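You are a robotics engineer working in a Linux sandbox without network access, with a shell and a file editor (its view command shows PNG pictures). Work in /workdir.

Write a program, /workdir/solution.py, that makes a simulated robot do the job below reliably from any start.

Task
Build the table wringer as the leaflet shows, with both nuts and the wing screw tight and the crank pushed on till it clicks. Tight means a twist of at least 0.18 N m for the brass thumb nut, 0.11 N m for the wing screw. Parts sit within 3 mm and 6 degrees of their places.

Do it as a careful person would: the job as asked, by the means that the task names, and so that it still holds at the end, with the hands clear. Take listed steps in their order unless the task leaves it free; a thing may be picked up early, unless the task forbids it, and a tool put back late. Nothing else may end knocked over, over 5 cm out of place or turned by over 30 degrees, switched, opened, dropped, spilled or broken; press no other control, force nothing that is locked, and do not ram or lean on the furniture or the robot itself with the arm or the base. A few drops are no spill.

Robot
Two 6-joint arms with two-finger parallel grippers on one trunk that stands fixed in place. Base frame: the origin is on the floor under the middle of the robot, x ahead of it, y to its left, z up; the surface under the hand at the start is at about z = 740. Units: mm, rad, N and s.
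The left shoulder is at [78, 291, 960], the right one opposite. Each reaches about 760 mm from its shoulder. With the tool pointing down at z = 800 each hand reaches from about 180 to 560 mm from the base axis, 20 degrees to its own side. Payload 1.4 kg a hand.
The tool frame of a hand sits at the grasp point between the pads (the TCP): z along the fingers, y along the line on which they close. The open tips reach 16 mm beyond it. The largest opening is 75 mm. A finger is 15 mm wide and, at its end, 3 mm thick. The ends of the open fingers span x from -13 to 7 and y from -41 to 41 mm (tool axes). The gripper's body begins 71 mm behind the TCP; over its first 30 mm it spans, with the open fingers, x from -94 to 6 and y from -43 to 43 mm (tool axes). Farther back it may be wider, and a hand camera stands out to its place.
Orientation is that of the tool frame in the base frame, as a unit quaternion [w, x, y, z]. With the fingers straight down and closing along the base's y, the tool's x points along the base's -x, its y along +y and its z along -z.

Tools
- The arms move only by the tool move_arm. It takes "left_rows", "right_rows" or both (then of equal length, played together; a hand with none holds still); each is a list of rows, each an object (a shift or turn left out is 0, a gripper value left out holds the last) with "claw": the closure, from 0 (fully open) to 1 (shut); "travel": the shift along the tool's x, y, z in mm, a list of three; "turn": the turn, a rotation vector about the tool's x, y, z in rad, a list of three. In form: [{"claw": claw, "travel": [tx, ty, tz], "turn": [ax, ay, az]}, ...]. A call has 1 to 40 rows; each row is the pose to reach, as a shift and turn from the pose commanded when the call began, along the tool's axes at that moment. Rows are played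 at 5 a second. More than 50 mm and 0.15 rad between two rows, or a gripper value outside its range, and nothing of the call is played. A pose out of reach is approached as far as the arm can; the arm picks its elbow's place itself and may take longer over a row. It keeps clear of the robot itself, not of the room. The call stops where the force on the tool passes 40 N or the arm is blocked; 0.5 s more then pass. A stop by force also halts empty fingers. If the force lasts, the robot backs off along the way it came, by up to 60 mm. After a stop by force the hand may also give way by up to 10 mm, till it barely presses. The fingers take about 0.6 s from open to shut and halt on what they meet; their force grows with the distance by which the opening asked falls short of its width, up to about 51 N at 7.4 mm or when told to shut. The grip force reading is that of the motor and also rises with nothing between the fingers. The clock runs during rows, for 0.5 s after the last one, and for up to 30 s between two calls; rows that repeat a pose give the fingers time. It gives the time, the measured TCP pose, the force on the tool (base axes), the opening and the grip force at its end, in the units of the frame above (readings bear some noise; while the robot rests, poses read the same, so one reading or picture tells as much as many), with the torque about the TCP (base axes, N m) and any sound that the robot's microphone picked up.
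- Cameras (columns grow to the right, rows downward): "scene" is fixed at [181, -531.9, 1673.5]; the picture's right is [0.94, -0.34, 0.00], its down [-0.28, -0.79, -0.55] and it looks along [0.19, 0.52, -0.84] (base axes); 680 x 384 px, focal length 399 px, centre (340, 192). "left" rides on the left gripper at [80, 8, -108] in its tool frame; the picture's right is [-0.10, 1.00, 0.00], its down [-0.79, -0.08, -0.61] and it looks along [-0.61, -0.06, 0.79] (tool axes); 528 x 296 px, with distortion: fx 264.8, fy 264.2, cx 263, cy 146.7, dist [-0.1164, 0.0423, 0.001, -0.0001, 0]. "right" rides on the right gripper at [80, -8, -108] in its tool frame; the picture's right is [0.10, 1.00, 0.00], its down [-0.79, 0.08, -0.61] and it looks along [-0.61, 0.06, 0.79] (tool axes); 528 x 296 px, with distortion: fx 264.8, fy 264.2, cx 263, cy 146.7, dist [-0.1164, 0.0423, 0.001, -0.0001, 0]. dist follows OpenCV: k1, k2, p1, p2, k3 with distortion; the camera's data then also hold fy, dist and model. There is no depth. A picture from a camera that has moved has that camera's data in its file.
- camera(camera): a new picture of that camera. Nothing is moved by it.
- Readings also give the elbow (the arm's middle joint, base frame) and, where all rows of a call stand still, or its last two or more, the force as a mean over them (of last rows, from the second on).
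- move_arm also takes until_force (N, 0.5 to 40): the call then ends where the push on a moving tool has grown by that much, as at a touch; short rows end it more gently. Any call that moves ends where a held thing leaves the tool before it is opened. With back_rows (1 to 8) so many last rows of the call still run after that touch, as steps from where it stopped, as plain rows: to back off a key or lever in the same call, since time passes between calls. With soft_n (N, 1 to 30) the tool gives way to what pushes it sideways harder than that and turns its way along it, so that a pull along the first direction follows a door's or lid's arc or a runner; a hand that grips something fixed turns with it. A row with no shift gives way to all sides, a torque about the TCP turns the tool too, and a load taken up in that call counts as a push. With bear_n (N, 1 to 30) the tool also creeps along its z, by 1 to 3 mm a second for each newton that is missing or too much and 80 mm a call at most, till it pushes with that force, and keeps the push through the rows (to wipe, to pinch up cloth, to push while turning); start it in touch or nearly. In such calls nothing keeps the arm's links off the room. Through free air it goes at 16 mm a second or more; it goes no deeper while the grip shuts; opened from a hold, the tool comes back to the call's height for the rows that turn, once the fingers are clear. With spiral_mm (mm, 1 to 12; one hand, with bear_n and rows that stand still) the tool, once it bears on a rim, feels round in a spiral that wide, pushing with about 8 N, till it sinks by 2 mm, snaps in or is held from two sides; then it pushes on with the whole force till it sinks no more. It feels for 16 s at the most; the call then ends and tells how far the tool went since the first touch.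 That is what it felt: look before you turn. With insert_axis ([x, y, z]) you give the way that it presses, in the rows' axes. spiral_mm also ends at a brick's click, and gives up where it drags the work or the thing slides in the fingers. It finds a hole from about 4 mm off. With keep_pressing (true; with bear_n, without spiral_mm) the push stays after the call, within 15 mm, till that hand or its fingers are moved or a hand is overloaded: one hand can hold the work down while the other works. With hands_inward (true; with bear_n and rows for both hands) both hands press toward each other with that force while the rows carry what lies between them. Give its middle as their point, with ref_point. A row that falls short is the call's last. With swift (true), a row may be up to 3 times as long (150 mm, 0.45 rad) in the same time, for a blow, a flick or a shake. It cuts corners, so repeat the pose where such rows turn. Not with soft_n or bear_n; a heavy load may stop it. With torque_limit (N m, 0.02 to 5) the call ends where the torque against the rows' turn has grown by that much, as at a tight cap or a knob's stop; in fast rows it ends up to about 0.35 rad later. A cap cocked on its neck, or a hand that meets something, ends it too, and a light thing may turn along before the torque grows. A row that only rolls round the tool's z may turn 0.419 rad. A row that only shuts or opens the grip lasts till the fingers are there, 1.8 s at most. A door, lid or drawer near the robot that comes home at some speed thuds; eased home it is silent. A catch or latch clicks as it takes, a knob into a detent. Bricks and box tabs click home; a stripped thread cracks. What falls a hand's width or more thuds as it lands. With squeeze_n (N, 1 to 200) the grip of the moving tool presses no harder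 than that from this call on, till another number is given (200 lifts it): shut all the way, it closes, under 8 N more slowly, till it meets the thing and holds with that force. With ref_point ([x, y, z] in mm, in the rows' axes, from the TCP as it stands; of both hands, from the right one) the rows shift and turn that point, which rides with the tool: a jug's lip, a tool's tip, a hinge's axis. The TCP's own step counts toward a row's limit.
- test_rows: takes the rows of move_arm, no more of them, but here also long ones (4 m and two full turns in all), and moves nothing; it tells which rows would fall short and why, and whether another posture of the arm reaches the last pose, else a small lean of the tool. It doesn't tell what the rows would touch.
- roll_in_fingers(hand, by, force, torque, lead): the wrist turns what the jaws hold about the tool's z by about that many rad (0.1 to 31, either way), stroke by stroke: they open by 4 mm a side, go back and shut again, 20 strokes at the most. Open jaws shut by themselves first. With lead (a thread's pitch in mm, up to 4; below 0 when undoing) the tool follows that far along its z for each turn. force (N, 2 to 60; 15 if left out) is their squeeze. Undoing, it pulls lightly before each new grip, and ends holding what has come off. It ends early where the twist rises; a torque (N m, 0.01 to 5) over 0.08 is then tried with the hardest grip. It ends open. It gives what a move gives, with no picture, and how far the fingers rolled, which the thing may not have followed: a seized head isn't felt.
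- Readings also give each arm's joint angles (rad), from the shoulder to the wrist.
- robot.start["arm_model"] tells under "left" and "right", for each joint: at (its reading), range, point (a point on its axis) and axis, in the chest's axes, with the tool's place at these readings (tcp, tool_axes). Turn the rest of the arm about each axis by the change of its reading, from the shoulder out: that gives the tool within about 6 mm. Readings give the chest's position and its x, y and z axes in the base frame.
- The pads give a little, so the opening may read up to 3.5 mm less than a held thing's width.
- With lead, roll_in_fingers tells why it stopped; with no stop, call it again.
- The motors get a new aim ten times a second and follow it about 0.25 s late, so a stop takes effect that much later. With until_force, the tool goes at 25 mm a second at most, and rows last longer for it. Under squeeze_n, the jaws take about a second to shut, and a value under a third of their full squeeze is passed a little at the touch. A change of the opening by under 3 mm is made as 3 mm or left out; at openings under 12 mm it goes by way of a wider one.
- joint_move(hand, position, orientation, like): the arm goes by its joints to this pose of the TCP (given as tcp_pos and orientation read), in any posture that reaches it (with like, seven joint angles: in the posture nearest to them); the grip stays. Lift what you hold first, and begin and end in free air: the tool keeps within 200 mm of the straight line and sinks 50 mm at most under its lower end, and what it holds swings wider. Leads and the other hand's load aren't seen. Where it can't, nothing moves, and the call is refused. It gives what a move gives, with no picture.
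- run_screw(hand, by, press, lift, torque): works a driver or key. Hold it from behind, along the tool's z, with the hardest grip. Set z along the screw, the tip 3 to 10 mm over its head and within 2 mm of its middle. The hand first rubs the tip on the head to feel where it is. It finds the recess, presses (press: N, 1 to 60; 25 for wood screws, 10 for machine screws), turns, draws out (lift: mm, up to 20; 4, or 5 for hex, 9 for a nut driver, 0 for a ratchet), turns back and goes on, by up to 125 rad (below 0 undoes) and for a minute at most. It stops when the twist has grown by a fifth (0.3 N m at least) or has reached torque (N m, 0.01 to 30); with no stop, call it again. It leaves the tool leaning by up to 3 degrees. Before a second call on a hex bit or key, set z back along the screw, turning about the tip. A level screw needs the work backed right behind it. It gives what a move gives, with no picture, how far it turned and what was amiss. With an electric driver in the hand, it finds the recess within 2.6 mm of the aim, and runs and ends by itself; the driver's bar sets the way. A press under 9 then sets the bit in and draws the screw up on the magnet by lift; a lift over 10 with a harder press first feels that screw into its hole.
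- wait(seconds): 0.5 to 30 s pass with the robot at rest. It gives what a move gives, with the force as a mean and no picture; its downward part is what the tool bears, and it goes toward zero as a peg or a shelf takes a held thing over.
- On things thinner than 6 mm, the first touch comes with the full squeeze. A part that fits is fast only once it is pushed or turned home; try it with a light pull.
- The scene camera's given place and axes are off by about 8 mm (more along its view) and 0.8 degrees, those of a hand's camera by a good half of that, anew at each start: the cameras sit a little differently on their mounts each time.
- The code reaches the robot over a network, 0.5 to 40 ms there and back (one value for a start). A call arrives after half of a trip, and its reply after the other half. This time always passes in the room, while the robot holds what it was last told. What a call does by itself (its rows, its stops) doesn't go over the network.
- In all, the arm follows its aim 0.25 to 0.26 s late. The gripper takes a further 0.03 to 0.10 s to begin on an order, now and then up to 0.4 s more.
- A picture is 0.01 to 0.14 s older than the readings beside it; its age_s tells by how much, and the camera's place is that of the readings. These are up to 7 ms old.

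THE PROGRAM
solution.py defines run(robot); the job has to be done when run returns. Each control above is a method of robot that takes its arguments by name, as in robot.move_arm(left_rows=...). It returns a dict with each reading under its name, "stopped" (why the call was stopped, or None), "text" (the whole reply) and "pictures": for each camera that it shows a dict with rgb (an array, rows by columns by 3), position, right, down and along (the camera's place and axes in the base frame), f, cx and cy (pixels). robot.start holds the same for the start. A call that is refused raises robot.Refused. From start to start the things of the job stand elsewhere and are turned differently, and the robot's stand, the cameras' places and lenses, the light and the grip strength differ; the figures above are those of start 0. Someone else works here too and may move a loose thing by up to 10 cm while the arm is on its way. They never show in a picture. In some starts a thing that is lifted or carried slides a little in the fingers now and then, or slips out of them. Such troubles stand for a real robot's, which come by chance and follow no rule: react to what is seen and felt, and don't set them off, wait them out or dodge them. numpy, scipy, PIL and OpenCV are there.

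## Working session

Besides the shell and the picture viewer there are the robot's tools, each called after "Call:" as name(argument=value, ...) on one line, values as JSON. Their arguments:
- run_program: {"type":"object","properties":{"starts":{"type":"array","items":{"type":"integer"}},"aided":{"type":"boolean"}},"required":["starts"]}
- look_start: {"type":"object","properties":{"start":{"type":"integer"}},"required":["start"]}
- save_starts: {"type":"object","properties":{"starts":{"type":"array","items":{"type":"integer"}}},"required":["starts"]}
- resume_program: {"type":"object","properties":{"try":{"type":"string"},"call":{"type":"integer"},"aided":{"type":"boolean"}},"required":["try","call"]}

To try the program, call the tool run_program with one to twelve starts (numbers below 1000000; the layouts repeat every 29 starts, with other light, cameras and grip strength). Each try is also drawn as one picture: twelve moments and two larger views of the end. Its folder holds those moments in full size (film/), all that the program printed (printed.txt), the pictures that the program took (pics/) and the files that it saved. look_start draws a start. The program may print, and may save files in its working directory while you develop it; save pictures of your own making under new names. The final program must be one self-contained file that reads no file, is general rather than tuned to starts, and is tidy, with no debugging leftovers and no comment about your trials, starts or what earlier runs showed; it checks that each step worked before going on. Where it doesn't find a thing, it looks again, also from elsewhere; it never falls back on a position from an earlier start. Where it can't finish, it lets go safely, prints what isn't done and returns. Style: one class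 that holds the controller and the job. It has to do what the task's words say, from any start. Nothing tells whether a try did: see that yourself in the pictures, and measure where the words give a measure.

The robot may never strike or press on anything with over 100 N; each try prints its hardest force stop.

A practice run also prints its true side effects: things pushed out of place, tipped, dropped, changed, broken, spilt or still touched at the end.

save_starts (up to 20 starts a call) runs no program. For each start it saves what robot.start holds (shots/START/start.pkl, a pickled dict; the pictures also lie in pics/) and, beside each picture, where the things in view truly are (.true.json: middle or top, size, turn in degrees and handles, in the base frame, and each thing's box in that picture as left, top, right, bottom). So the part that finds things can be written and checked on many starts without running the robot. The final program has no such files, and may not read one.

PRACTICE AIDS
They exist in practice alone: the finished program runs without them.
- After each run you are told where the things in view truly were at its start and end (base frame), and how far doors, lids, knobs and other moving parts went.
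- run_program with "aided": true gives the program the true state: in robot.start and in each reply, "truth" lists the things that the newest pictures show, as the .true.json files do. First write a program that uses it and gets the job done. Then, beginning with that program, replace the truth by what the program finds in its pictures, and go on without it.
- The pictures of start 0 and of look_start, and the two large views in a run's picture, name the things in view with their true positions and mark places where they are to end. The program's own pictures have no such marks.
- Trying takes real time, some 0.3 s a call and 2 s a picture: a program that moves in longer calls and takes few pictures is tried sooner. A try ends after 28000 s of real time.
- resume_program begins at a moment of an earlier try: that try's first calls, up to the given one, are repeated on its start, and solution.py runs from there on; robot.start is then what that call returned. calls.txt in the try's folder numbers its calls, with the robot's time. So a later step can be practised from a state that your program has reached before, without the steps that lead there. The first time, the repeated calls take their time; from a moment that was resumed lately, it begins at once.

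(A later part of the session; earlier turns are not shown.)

```bash
cd /workdir/runs; cat 021*/log.txt | grep -v "meas.*frame" | cut -c1-200
```

```text
177 364s stroke 0  0.09 2.0 | 0.09 2.3 | 0.09 2.2 | [-8.9, 1.4, 0.1] [0.08, 0.12, 0.09] 26.5 10.0
180 368s    back [-2.1 -2.  -2.7] [ 1.1 -0.1  0.6]
184 376s stroke 1  0.08 1.3 | 0.08 2.2 | 0.1 2.1 | [-8.2, 1.3, -0.1] [0.07, 0.08, 0.1] 26.5 9.9
187 380s    back [-1.7 -2.5 -2.9] [1.2 0.1 0.4]
191 388s stroke 2  0.09 2.1 | 0.11 2.3 | 0.09 2.3 | [-8.9, 1.0, -0.7] [0.02, 0.09, 0.09] 26.5 12.1
194 392s    back [-1.6 -1.9 -3.3] [0.9 0.  0.7]
195 392s HEIGHT 203.5 0.83 [ 0.5  0.2 -1.9] [ 0.1  0.2 -0. ]
195 392s CK st cpu 0
199 400s stroke 3  0.08 2.2 | 0.13 2.4 | 0.07 2.3 | [-8.7, 2.0, 0.8] [0.01, 0.08, 0.07] 26.5 10.9
202 404s    back [-1.4 -2.9 -2.6] [1.2 0.2 0.4]
206 412s stroke 4  0.09 2.1 | 0.08 2.2 | 0.08 2.2 | [-7.8, 1.9, -0.2] [0.06, 0.12, 0.08] 26.5 10.4
209 416s    back [-1.5 -1.9 -3.1] [1.2 0.2 0.5]
213 424s stroke 5  0.1 1.9 | 0.11 2.5 | 0.09 2.3 | [-0.7, -0.6, 0.2] [0.05, 0.18, 0.09] 26.5 12.3
216 428s    back [-1.8 -2.4 -2.7] [ 1.3 -0.   0.6]
217 428s HEIGHT 202.2 0.75 [ 0.5  0.2 -1.3] [ 0.1  0.3 -0. ]
217 428s CK st cpu 0
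221 436s stroke 6  0.09 2.2 | 0.08 2.1 | 0.25 2.8 | [-8.4, 1.7, 0.2] [0.03, -0.11, 0.25] 26.9 11.5
224 440s    back [-1.4 -1.2 -2. ] [1.1 0.  0.6]
228 449s stroke 7  0.12 0.9 | 0.08 2.2 | 0.13 1.7 | [-8.6, 0.8, 0.2] [0.04, -0.07, 0.13] 26.9 7.6
231 454s    back [-1.8 -1.2 -2.8] [1.2 0.2 0.4]
235 462s stroke 8  0.13 0.9 | 0.07 2.4 | 0.2 2.4 | [-8.6, 1.0, 0.1] [0.04, -0.06, 0.2] 26.9 7.2
238 467s    back [-2.  -1.1 -1.8] [ 1.  -0.   0.6]
239 467s HEIGHT 201.5 0.77 [ 0.4  0.1 -0.7] [ 0.1  0.3 -0. ]
239 467s CK st cpu 0
243 475s stroke 9  0.16 2.4 | 0.13 0.8 | 0.15 1.0 | [-7.1, -0.7, 0.0] [0.02, 0.05, 0.15] 26.5 9.0
246 479s    back [-1.1 -1.1 -3. ] [ 1.2 -0.1  0.5]
250 488s stroke 10  0.2 1.1 | 0.08 0.6 | 0.04 2.0 | [-8.6, -0.4, 0.2] [0.02, 0.04, 0.04] 26.9 6.2
253 492s    back [-1.3 -0.7 -3. ] [0.7 0.3 0.3]
257 500s stroke 11  0.22 1.3 | 0.14 2.6 | 0.08 1.3 | [7.3, -2.2, 3.7] [0.04, 0.01, 0.08] 26.9 6.2
260 505s    back [-1.9 -1.8 -2.6] [1.  0.1 0.6]
261 505s HEIGHT 201.5 0.78 [0.4 0.1 0.1] [ 0.1  0.3 -0. ]
261 505s CK st cpu 0
265 513s stroke 12  0.21 1.2 | 0.14 2.4 | 0.07 1.0 | [-7.2, -0.3, 0.1] [0.04, -0.02, 0.07] 26.5 6.9
268 518s    back [-1.3 -1.1 -2.8] [ 1.2 -0.1  0.4]
272 526s stroke 13  0.24 1.4 | 0.14 2.6 | 0.08 1.5 | [-10.1, 2.1, 0.5] [0.07, 0.0, 0.08] 26.9 8.5
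275 530s    back [-1.4 -1.1 -2.9] [0.6 0.2 0.2]
279 538s stroke 14  0.16 1.1 | 0.13 2.5 | 0.07 2.1 | [-8.9, 0.6, -0.4] [-0.02, 0.05, 0.07] 26.9 6.9
282 542s    back [-0.6 -1.9 -3.1] [ 1.  -0.   0.5]
283 542s HEIGHT 201.6 0.77 [0.4 0.1 0.1] [ 0.2  0.2 -0. ]
283 542s CK st cpu 1
287 550s stroke 15  0.28 3.1 | 0.15 2.8 | 0.13 2.3 | [-8.5, 0.9, -0.7] [0.02, 0.01, 0.13] 26.9 12.3
290 554s    back [-1.3 -0.9 -3. ] [ 1.2 -0.1  0.5]
294 562s stroke 16  0.23 3.0 | 0.13 2.6 | 0.09 2.3 | [-8.7, 2.0, 0.4] [0.05, 0.06, 0.09] 26.9 13.2
297 566s    back [-1.2 -1.3 -2.5] [1.3 0.1 0.5]
298 568s CK strokes cpu 1
```

```bash
cd /workdir && ls && wc -l src/*.py dev/*.py && ls runs && cat mk.sh
```

```text
__pycache__
dev
k0.py
lay.py
mk.sh
pics
runs
shots
solution.py
src
start0
tmp
tools_up.py
    29 src/a_head.py
    87 src/b_geometry.py
   125 src/c_arm.py
   123 src/d_shapes.py
   106 src/e_parts.py
   311 src/f_picture.py
    74 src/fz_grips.py
    97 src/g_filter.py
   139 src/h_find.py
   201 src/i_motion.py
   129 src/j_plan.py
   157 src/k_survey.py
    96 src/l_hands.py
    34 dev/cal0.py
    22 dev/cal1.py
    20 dev/clr.py
    20 dev/col.py
    10 dev/crops.py
    39 dev/det.py
    21 dev/feas.py
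    45 dev/fm.py
    16 dev/fmap.py
    16 dev/fmap2.py
     7 dev/fshow.py
    32 dev/gm.py
    78 dev/hooks.py
    83 dev/kin.py
     6 dev/lays.py
    15 dev/lf.py
    34 dev/off.py
    81 dev/pm.py
    65 dev/pm2.py
    17 dev/rect.py
    11 dev/s1.py
    24 dev/s2.py
     9 dev/s3.py
    15 dev/s4.py
    13 dev/sheet.py
    29 dev/t21.py
    11 dev/t22.py
     7 dev/t23.py
     8 dev/t24.py
    17 dev/top.py
   166 dev/vis.py
    70 dev/wire.py
  2715 total
003_start1
004_start0
005_start21
006_start21
006_start6
007_start21
008_start21
009_start8
010_start8
011_start21
012_start21
013_start21
014_start8
015_start29
015_start31
015_start32
015_start33
015_start37
015_start38
015_start40
015_start41
015_start42
015_start46
015_start49
015_start57
016_start21
016_start6
017_start21
018_start21
019_start21
020_start21
021_start21
#!/bin/bash
# mk.sh script.py [checkpoint]
cd /workdir; cat src/[a-y]*.py > solution.py; echo >> solution.py; cat dev/hooks.py >> solution.py
if [ -n "$2" ]; then echo "CK='$(ls /workdir/runs/$2*)'" >> solution.py; else echo "CK=None" >> solution.py; fi
cat $1 >> solution.py; python3 -m py_compile solution.py && grep -n "^CK=" solution.py
```

```bash
cd /workdir && cat src/a_head.py src/b_geometry.py src/c_arm.py src/d_shapes.py src/e_parts.py
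```

```text
"""Builds the table wringer with two soft arms and their hand cameras.

Every part has a solid model. Models are fitted to the edges in the pictures, and one Kalman
filter keeps both the places of the things and the errors of the arms. Grips and paths are
chosen by checking reach and clearance against the same models. Units are mm, rad, N and s.
"""
from functools import lru_cache
from itertools import product
from types import SimpleNamespace as Record

import cv2
import numpy as np
from scipy.ndimage import map_coordinates
from scipy.sparse.csgraph import dijkstra
from scipy.spatial import ConvexHull
from scipy.spatial.transform import Rotation

DEG = np.pi / 180
TABLE = 740.0
HANDS = ("left", "right")
SIDE = {"left": 1, "right": -1}
OTHER = {"left": "right", "right": "left"}
OPEN = 75.0


class Setback(Exception):
    """A step went wrong, and may be tried again."""


# ---------------------------------------------------------------------------------------------
# Poses are 4 x 4 matrices; all of these functions also take stacks of them.

def shift(x, y=None, z=None):
    p = np.asarray(x, float) if y is None else np.stack(np.broadcast_arrays(x, y, z), -1)
    T = np.tile(np.eye(4), p.shape[:-1] + (1, 1))
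    T[..., :3, 3] = p
    return T


def spin(axis, angle):
    i, j = {"x": (1, 2), "y": (2, 0), "z": (0, 1)}[axis]
    T = np.tile(np.eye(4), np.shape(angle) + (1, 1))
    T[..., i, i] = T[..., j, j] = np.cos(angle)
    T[..., j, i] = np.sin(angle)
    T[..., i, j] = -np.sin(angle)
    return T


def twist(v):
    """The pose with the shift v[:3] and the rotation vector v[3:]."""
    v = np.array(v, float)
    T = shift(v[..., :3])
    turn = Rotation.from_rotvec(v[..., 3:].reshape(-1, 3))
    T[..., :3, :3] = turn.as_matrix().reshape(v.shape[:-1] + (3, 3))
    return T


def untwist(T):
    turn = Rotation.from_matrix(T[..., :3, :3].reshape(-1, 3, 3)).as_rotvec()
    return np.concatenate([T[..., :3, 3], turn.reshape(T.shape[:-2] + (3,))], -1)


def inv(T):
    back = np.swapaxes(T[..., :3, :3], -1, -2)
    out = shift(-(back @ T[..., :3, 3:])[..., 0])
    out[..., :3, :3] = back
    return out


def apply(T, points):
    points = np.asarray(points, float)
    if points.ndim == 1:
        return T[..., :3, :3] @ points + T[..., :3, 3]
    return points @ np.swapaxes(T[..., :3, :3], -1, -2) + T[..., None, :3, 3]


def norm(v):
    return np.linalg.norm(v, axis=-1)


def unit(v):
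    return np.asarray(v, float) / np.maximum(norm(v), 1e-9)[..., None]


def wrap(angle, period=2 * np.pi):
    return (angle + period / 2) % period - period / 2


def yaw_of(T):
    return np.arctan2(T[..., 1, 0] - T[..., 0, 1], T[..., 0, 0] + T[..., 1, 1])


def flat(x, y, yaw, z=TABLE):
    return shift(x, y, z) @ spin("z", yaw)


def about(point, turn):
    """The motion that turns by `turn` about a point."""
    return shift(point) @ turn @ shift(-np.asarray(point, float))


def between(A, B, steps):
    """Poses on the straight way from A to B, without A."""
    return A @ twist(np.outer(np.arange(1, steps + 1) / steps, untwist(inv(A) @ B)))


def apply_planes(planes, points):
    """How far points lie outside a convex outline in x and y, given by its planes."""
    return (points[..., :2] @ planes[:, :2].T + planes[:, 2]).max(-1)


def grid(*axes):
    """All combinations of the given values, one array for each axis."""
    return [a.ravel() for a in np.meshgrid(*axes, indexing="ij")]


# ---------------------------------------------------------------------------------------------
# The arm. Its six angles are: turret, shoulder, elbow, wrist pitch, wrist yaw and roll.

DOWN = np.diag([-1.0, 1.0, -1.0, 1.0])
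WRIST_TO_TCP = np.array([-44.0, 0.0, -166.3])
UPPER_ARM, FOREARM, FOREARM_BEND = 264.0, np.hypot(245, 60), np.arctan2(60, 245)
LINK_MASSES = ((1.3, (0, 0, 140)), (1.0, (130, 0, 50)), (0.45, (10, 0, -55)),
               (0.4, (0, 0, -20)), (0.7, (-10, 0, -90)))

# The errors of an arm that the filter estimates, and how large they may be at first.
OFFSET, LOCAL, FLEX, STAND, TOOL = (slice(0, 6), slice(6, 12), slice(12, 16), slice(16, 21),
                                    slice(21, 26))
ARM_SPREAD = np.r_[np.array([1.2, 1.2, 1.2, 2.2, 2.2, 2.2]) * DEG, [0.1 * DEG] * 6,
                   np.array([0.1, 0.1, 0.3, 0.5]) * DEG, [7, 7, 5, 0.7 * DEG, 0.7 * DEG],
                   [1, 1, 1, 0.2 * DEG, 0.2 * DEG]]
ARM_USUAL = np.r_[np.zeros(12), np.array([0.05, 0.05, 0.3, 1.0]) * DEG, np.zeros(10)]


def shoulder(hand):
    return np.array([60.0, 300.0 * SIDE[hand], 960.0])


def links(hand, q):
    """The poses of the five links beyond the turret."""
    q = np.moveaxis(q, -1, 0)
    upper = shift(shoulder(hand)) @ spin("z", q[0]) @ shift(20, 0, 0) @ spin("y", q[1])
    fore = upper @ shift(0, 0, UPPER_ARM) @ spin("y", q[2] - np.pi / 2)
    pitch = fore @ shift(245, 0, 60) @ spin("y", q[3] - np.pi / 2)
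    yaw = pitch @ shift(0, 0, -74) @ spin("x", q[4])
    return [upper, fore, pitch, yaw, yaw @ spin("z", q[5])]


def forward(hand, q):
    return links(hand, q)[-1] @ shift(WRIST_TO_TCP) @ DOWN


def inverse(hand, T):
    """The angles for a tool pose, and how far they stay from their limits (below 0: too far)."""
    M = (T @ DOWN)[..., :3, :3]
    wrist = T[..., :3, 3] - M @ WRIST_TO_TCP - shoulder(hand)
    turret = np.arctan2(wrist[..., 1], wrist[..., 0])
    N = spin("z", -turret)[..., :3, :3] @ M
    yaw = -np.arcsin(np.clip(N[..., 1, 2], -1, 1))
    lean = np.arctan2(N[..., 0, 2], N[..., 2, 2])
    roll = np.arctan2(N[..., 1, 0], N[..., 1, 1])
    out = norm(wrist[..., :2]) - 20 + 74 * np.sin(lean)
    up = wrist[..., 2] + 74 * np.cos(lean)
    span = np.hypot(out, up)
    bend = np.arccos(np.clip((span ** 2 - UPPER_ARM ** 2 - FOREARM ** 2)
                             / (2 * UPPER_ARM * FOREARM), -1, 1))
    lift = np.arctan2(out, up) - np.arctan2(FOREARM * np.sin(bend),
                                            UPPER_ARM + FOREARM * np.cos(bend))
    elbow = bend + FOREARM_BEND
    pitch = lean + np.pi - lift - elbow
    margin = np.min([1.536 - abs(pitch), 1.536 - abs(yaw), 2.059 - abs(roll), lift + 1.2,
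                     2.059 - lift, 2.9 - elbow, 1.7 - abs(turret),
                     (UPPER_ARM + FOREARM - span) / 150], 0)
    return np.stack([turret, lift, elbow, pitch, yaw, roll], -1), margin


def joint_span(a, b):
    """Roughly how far the hand goes between two postures."""
    return norm((a - b) * (330, 330, 300, 200, 170, 120))


def true_tool(hand, q, errors):
    """Where the tool truly is when the joints read q."""
    frames = links(hand, q)
    torques = []
    for joint, axis in enumerate((1, 1, 1, 0)):
        lever = sum(mass * (apply(T, centre) - frames[joint][..., :3, 3])
                    for T, (mass, centre) in zip(frames[joint:], LINK_MASSES[joint:]))
        torques.append((np.cross(lever, [0, 0, -9.81e-3]) * frames[joint][..., :3, axis]).sum(-1))
    bent = q + errors[..., OFFSET] + errors[..., LOCAL]
    bent[..., 1:5] += errors[..., FLEX] * np.stack(torques, -1)
    none = np.zeros(errors.shape[:-1] + (1,))
    stand = about(shoulder(hand), twist(np.concatenate([errors[..., STAND], none], -1)))
    return stand @ forward(hand, bent) @ twist(np.concatenate([errors[..., TOOL], none], -1))


def pointing(hand, x, y, z, yaw, tilt):
    """A tool pose; y and the yaw (degrees) count toward the hand's own side."""
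    return flat(x, y * SIDE[hand], yaw * SIDE[hand] * DEG, z) @ spin("y", -tilt * DEG) @ DOWN


PARKED = {hand: pointing(hand, 220, 520, 1020, 40, 10) for hand in HANDS}

# Cuts through a finger: place along the tool's z, reach along its -x, thickness.
FINGER = np.array([(16, -4.5, 2.8), (1, -17, 5.3), (-12, -29, 7.5), (-30, -48, 14.5),
                   (-50, -90, 23), (-65, -94, 29)])
FINGER_BACK = 6.5
CAMERA_MOUNT = {"left": (79.8, 7.9, -108.2, -0.4969, -0.5472, 1.602),
                "right": (79.8, -7.8, -107.0, -0.5339, -0.4835, 1.4159)}


def finger_cuts(width, side):
    """The four corners of each cut through one finger."""
    return np.array([[(x, side * (width / 2 + y), z) for x in (reach, FINGER_BACK) for y in (0, t)]
                     for z, reach, t in FINGER])


@lru_cache(None)
def hand_balls(hand, width):
    """The hand as balls (x, y, z, radius) in the tool's axes."""
    balls = []
    for z in (14.6, 10, 5, 0, -5, -11, -17, -24, -31, -39, -48, -56):
        reach, thick = (np.interp(-z, -FINGER[:, 0], FINGER[:, k]) for k in (1, 2))
        r = min(thick / 2, 9)
        for x in np.linspace(reach + r, FINGER_BACK - r, int((FINGER_BACK - reach) / (r + 2)) + 1):
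            for y in {r, thick - r}:
                balls += [(x, side * (width / 2 + y), z, r) for side in (1, -1)]
    balls += [(x, y, z, 9) for x in np.linspace(-85, -2, 7) for y in np.linspace(-40, 40, 7)
              for z in (-66, -78)]
    balls += [(-44, 0, z, 33) for z in (-105, -130, -155, -180)]
    eye = 8 * SIDE[hand]
    balls += [(x, eye * x / 80, -117, 9) for x in (0, 15, 30, 45, 60, 72)]
    balls.append((87, eye, -117, 21))
    return np.array(balls)


# Balls round the forearm and the wrist: link, centre and radius.
ARM_BALLS = [(1, (x, 0, 60), 38) for x in (40, 90, 140, 195, 245)] + [
    (2, (0, 0, -35), 36), (2, (0, 0, -74), 36), (2, (35, 0, -74), 33), (2, (62, 0, -74), 33)]


# ---------------------------------------------------------------------------------------------
# Solid models, made of convex pieces that are drawn out along an axis.

AXES = {"z": np.eye(3), "x": np.array([[0, 0, 1.0], [1, 0, 0], [0, 1, 0]]),
        "y": np.array([[1.0, 0, 0], [0, 0, 1], [0, 1, 0]])}


def prism(outline, axis, low, high, stuff):
    """A convex outline, given in the two other axes, drawn out from low to high."""
    A, (low, high) = AXES[axis], sorted((low, high))
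    a, b = (np.c_[outline, np.full(len(outline), end)] @ A.T for end in (low, high))
    N = unit(np.cross(np.roll(a, -1, 0) - a, A[:, 2]))
    N *= np.sign(((a - a.mean(0)) * N).sum(1))[:, None]
    planes = np.r_[np.c_[N, (N * a).sum(1)], [np.r_[A[:, 2], high], np.r_[-A[:, 2], -low]]]
    lines = np.r_[np.stack([a, np.roll(a, -1, 0)], 1), np.stack([b, np.roll(b, -1, 0)], 1),
                  np.stack([a, b], 1)]
    return Record(planes=planes, lines=lines, round=None, stuff=stuff, corners=np.r_[a, b])


def box(x0, x1, y0, y1, z0, z1, stuff):
    return prism([(x0, y0), (x1, y0), (x1, y1), (x0, y1)], "z", z0, z1, stuff)


def rod(centre, axis, low, high, radius, stuff, end_radius=None):
    """A cylinder, or a cone if its radius at the high end differs."""
    A, r0, r1 = AXES[axis], radius, end_radius or radius
    a, b = A @ (*centre, low), A @ (*centre, high)
    t = np.arange(24) * 15 * DEG
    out = np.c_[np.cos(t), np.sin(t), 0 * t] @ A.T
    N = unit(out + A[:, 2] * (r0 - r1) / (high - low))
    planes = np.r_[np.c_[N, (N * (a + out * r0 * 0.996)).sum(1)],
                   [np.r_[A[:, 2], high], np.r_[-A[:, 2], -low]]]
    return Record(planes=planes, lines=[], round=(a, b, r0, r1, A), stuff=stuff,
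                  corners=np.r_[a + out * r0, b + out * r1])


def hole(centre, z, radius):
    return rod(centre, "z", z - 0.01, z + 0.02, radius, "hole")


def along(a, b, step):
    """Evenly spaced points of a line, and its direction at each."""
    count = int(norm(b - a) / step + 0.43)
    return (a + np.outer((np.arange(count) + 0.5) / max(count, 1), b - a),
            np.tile(unit(b - a), (count, 1)))


def solid(pieces, step=3.0):
    edges = [along(a, b, step) for piece in pieces for a, b in piece.lines]
    for a, b, r0, r1, A in (piece.round for piece in pieces if piece.round):
        for centre, r in ((a, r0), (b, r1)):
            count = max(12, int(2 * np.pi * r / step))
            t = (np.arange(count) + 0.3) * 2 * np.pi / count
            edges.append((centre + r * np.c_[np.cos(t), np.sin(t), 0 * t] @ A.T,
                          np.c_[-np.sin(t), np.cos(t), 0 * t] @ A.T))
    middles = np.array([(p.corners.max(0) + p.corners.min(0)) / 2 for p in pieces])
    corners = np.concatenate([p.corners for p in pieces])
    low, high = corners.min(0), corners.max(0)
    return Record(pieces=pieces, step=step, corners=corners, low=low, high=high,
                  middle=(low + high) / 2, radius=norm(high - low) / 2, field=None,
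                  points=np.concatenate([e[0] for e in edges]),
                  directions=np.concatenate([e[1] for e in edges]),
                  stuffs=np.array([p.stuff for p in pieces] + [""]), middles=middles,
                  radii=np.array([norm(p.corners - m).max() for p, m in zip(pieces, middles)]))


def edge_points(model, eye):
    """Points and directions of all edges, with the outlines of round pieces as seen from eye."""
    edges = [(model.points, model.directions)]
    for a, b, r0, r1, A in (piece.round for piece in model.pieces if piece.round):
        e = (eye - a) @ A
        cosine = (r0 + (r1 - r0) * e[2] / norm(b - a)) / max(np.hypot(e[0], e[1]), 1e-6)
        for side in (1, -1) if abs(cosine) < 1 else ():
            t = np.arctan2(e[1], e[0]) + side * np.arccos(cosine)
            out = A @ (np.cos(t), np.sin(t), 0)
            edges.append(along(a + out * r0, b + out * r1, model.step))
    return np.concatenate([e[0] for e in edges]), np.concatenate([e[1] for e in edges])


def cast(model, eye, rays):
    """For each ray the depth of its first hit (in ray lengths), the stuff and the normal there."""
    depth, first = np.full(len(rays), np.inf), np.full(len(rays), -1)
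    normals = np.zeros((len(rays), 3))
    to = model.middles - eye
    near = (to * to).sum(1) - (unit(rays) @ to.T) ** 2 < model.radii ** 2
    for k in np.flatnonzero(near.any(0)):
        i, planes = np.flatnonzero(near[:, k]), model.pieces[k].planes
        slope = rays[i] @ planes[:, :3].T
        slope[abs(slope) < 1e-9] = 1e-9
        t = (planes[:, 3] - planes[:, :3] @ eye) / slope
        enter = np.where(slope < 0, t, -np.inf)
        t0 = enter.max(1)
        hit = (t0 < np.where(slope > 0, t, np.inf).min(1)) & (t0 > 0) & (t0 < depth[i])
        depth[i[hit]], first[i[hit]] = t0[hit], k
        normals[i[hit]] = planes[enter[hit].argmax(1), :3]
    return depth, model.stuffs[first], normals


FAR = 64.0


def distance(model, points):
    """How far points (in the model's axes) are from it, up to FAR; below 0 inside."""
    cell = 2.5 if model.radius < 200 else 8.0
    origin = model.low - FAR
    if model.field is None:
        size = np.ceil((model.high + FAR - origin) / cell).astype(int) + 1
        model.field = np.full(size, FAR, "f4")
        for piece in model.pieces:
            first = ((piece.corners.min(0) - FAR - origin) / cell).astype(int)
            last = ((piece.corners.max(0) + FAR - origin) / cell).astype(int) + 1
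            window = tuple(slice(a, b) for a, b in zip(first, last))
            cells = [(o + cell * i).astype("f4") for o, i in zip(origin, np.ogrid[window])]
            gaps = [sum(n * c for n, c in zip(plane, cells) if abs(n) > 1e-9) - plane[3]
                    for plane in piece.planes]
            side, end = gaps[0], np.maximum(gaps[-1], gaps[-2])
            for gap in gaps[1:-2]:
                side = np.maximum(side, gap)
            gap = np.where((side > 0) & (end > 0), np.hypot(side, end), np.maximum(side, end))
            model.field[window] = np.minimum(model.field[window], gap)
    return map_coordinates(model.field, ((points - origin) / cell).T, order=1, cval=FAR)


# ---------------------------------------------------------------------------------------------
# The wringer. Its x runs along the rollers to the crank, its front is at -y. The origin of each
# part is in the middle of its underside; that of a roller, crank or screw is on its axis.

SIGNS = (1, -1)
STUDS = ((100.0, -16.5), (-100.0, 16.5))
PIN_X, PIN_Y = 60.0, 57.6


def frame_shape():
    pieces = [box(-124.6, 115, -69.3, 69.3, 1, 12, "green"),
              prism([(-24, 12), (24, 12), (14, 97.7), (-14, 97.7)], "x", -123, -119.4, "red")]
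    for stud in STUDS:
        pieces += [rod(stud, "z", 173, 213.5, 3.7, "steel"),
                   rod(stud, "z", 213.5, 217.5, 3.7, "steel", 2.2)]
    for s in SIGNS:
        pieces.append(prism([(-49.3, 12), (49.3, 12), (26.6, 56), (-26.6, 56)], "x",
                            s * 92.5, s * 107.5, "green"))
        for t in SIGNS:
            pin, tip = (s * PIN_X, t * PIN_Y), 91.5 if t > 0 else 110.5
            post = [(t * 6.9, 56), (t * 26.6, 56), (t * 26.6, 173), (t * 10.8, 173), (t * 6.9, 167.3)]
            pieces += [prism(post, "x", s * 92.5, s * 107.5, "green"),
                       rod(pin, "z", 12, 86, 5.6, "green"), rod(pin, "z", 86, tip, 4, "steel"),
                       rod(pin, "z", tip, tip + 5.4, 4, "steel", 2.8)]
    return solid(pieces, 4)


def slider_shape(core, prongs, stuff):
    """A bearing or pressure block: a core between two flanges, each with two prongs."""
    pieces = [box(-9.2, 9.2, -6, 6, *core, stuff)]
    for s in SIGNS:
        pieces.append(box(s * 9.2, s * 12.6, -14, 14, *core, stuff))
        pieces += [box(s * 9.2, s * 12.6, t * 7.25, t * 14, *prongs, stuff) for t in SIGNS]
    return solid(pieces, 1.5)


def pan_shape():
    floor = [(s * x, t * y) for s, t, order in ((1, 1, 1), (-1, 1, -1), (-1, -1, 1), (1, -1, -1))
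             for x, y in ((88.8, 45), (84, 49.9))[::order]]
    pieces = [prism(floor, "z", 0, 2, "white")]
    for s in SIGNS:
        for low, high, stuff in ((0, 19.9, "wall"), (19.9, 20, "rim")):
            pieces += [box(-84, 84, s * 47.2, s * 49.9, low, high, stuff),
                       box(s * 86.1, s * 88.8, -45, 45, low, high, stuff)]
    return solid(pieces, 4)


def roller_shape(long_end, stuff):
    return solid([rod((0, 0), "x", -85.4, 85.4, 22, stuff), rod((0, 0), "x", -115.6, -85.4, 6, "steel"),
                  rod((0, 0), "x", 85.4, long_end, 6, "steel")])


def spring_shape():
    bow = ((0, 20.6), (20, 19.2), (45, 13.6), (80, 8.3), (117.8, 8.3))
    pieces = [box(s * 115.3, s * 117.8, -6, 6, 0, 5.8, "blue") for s in SIGNS]
    pieces += [prism([(s * a, b), (s * c, d), (s * c, d - 2.5), (s * a, b - 2.5)], "y", -6, 6, "blue")
               for s in SIGNS for (a, b), (c, d) in zip(bow, bow[1:])]
    return solid(pieces)


def screw_shape():
    wing = [(s * x, z) for s in SIGNS
            for x, z in ((22.3, 44), (24.5, 46.2), (24.5, 57), (22.3, 59.2))[::s]]
    return solid([prism(wing, "y", -3.8, 3.8, "black"), rod((0, 0), "z", 40, 57.5, 7.8, "black"),
                  rod((0, 0), "z", 2, 40, 3.85, "steel"), rod((0, 0), "z", 0, 2, 2.3, "steel", 3.85)],
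                 1.5)


def crank_shape():
    return solid([rod((0, 0), "x", 0, 21.4, 11.7, "red"), rod((0, 0), "x", -0.02, 0.01, 6.9, "hole"),
                  box(12.1, 18.4, 9, 65.7, -7.6, 7.6, "red"),
                  rod((60, 0), "x", 18.4, 25.3, 5, "beech", 12), rod((60, 0), "x", 25.3, 65.5, 12, "beech"),
                  rod((60, 0), "x", 65.5, 68.2, 12, "beech", 10.5)], 2)


SHAPES = {
    "frame": frame_shape(),
    "pan": pan_shape(),
    "bearing": slider_shape((0, 16), (16, 22), "brass"),
    "wooden roller": roller_shape(137, "beech"),
    "top roller": roller_shape(115.6, "white"),
    "block": slider_shape((6.3, 26), (0, 6.3), "black"),
    "spring": spring_shape(),
    "beam": solid([box(-114, 114, -27, 27, 0, 16, "red"), rod((0, 0), "z", 16, 20.1, 10.4, "brass"),
                   hole((0, 0), 20.1, 4.45)] + [hole(stud, 16, 4.45) for stud in STUDS]),
    "collar": solid([rod((0, 0), "z", 0, 12, 9.5, "steel"), hole((0, 0), 12, 4.3)], 1.5),
    "nut": solid([rod((0, 0), "z", 5.2, 17, 13.35, "brass"), hole((0, 0), 17, 4.15)], 1.5),
    "screw": screw_shape(),
    "board": solid([box(-80, 80, -25, 25, 0, 12, "wood")]
                   + [hole((s * PIN_X, 0), 12, 4.7) for s in SIGNS]),
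    "guide": solid([rod((0, 0), "z", 0, 22, 10.1, "yellow"), hole((0, 0), 22, 4.4)], 1.5),
    "crank": crank_shape(),
    "holder": solid([box(-21.7, 21.7, -21.7, 21.7, 0, 37.5, "wood"), hole((0, 0), 37.5, 4.85)], 2),
    "cradle": solid([box(-82, 82, -72, 72, 0, 8, "wood")]
                    + [box(-75, 75, s * y - 3, s * y + 3, 8, 15, "wood")
                       for s in SIGNS for y in (21, 61)], 4),
    "leaflet": solid([prism([(0, 5), (150, 265), (152, 264), (2, 4)], "y", -224, 224, "paper")], 8),
}
# How a thing lies on the table, where it does not stand on its origin.
LYING = {"wooden roller": shift(0, 0, 30), "top roller": shift(0, 0, 30), "crank": shift(0, 0, 11.9),
         "screw": shift(0, 40, 7.8) @ spin("x", 90 * DEG)}
# Into how many like sectors a turn about the vertical divides; 0 for round things.
FOLDS = {"frame": 1, "wooden roller": 1, "screw": 1, "crank": 1, "leaflet": 1, "holder": 4,
         "collar": 0, "nut": 0, "guide": 0}
```

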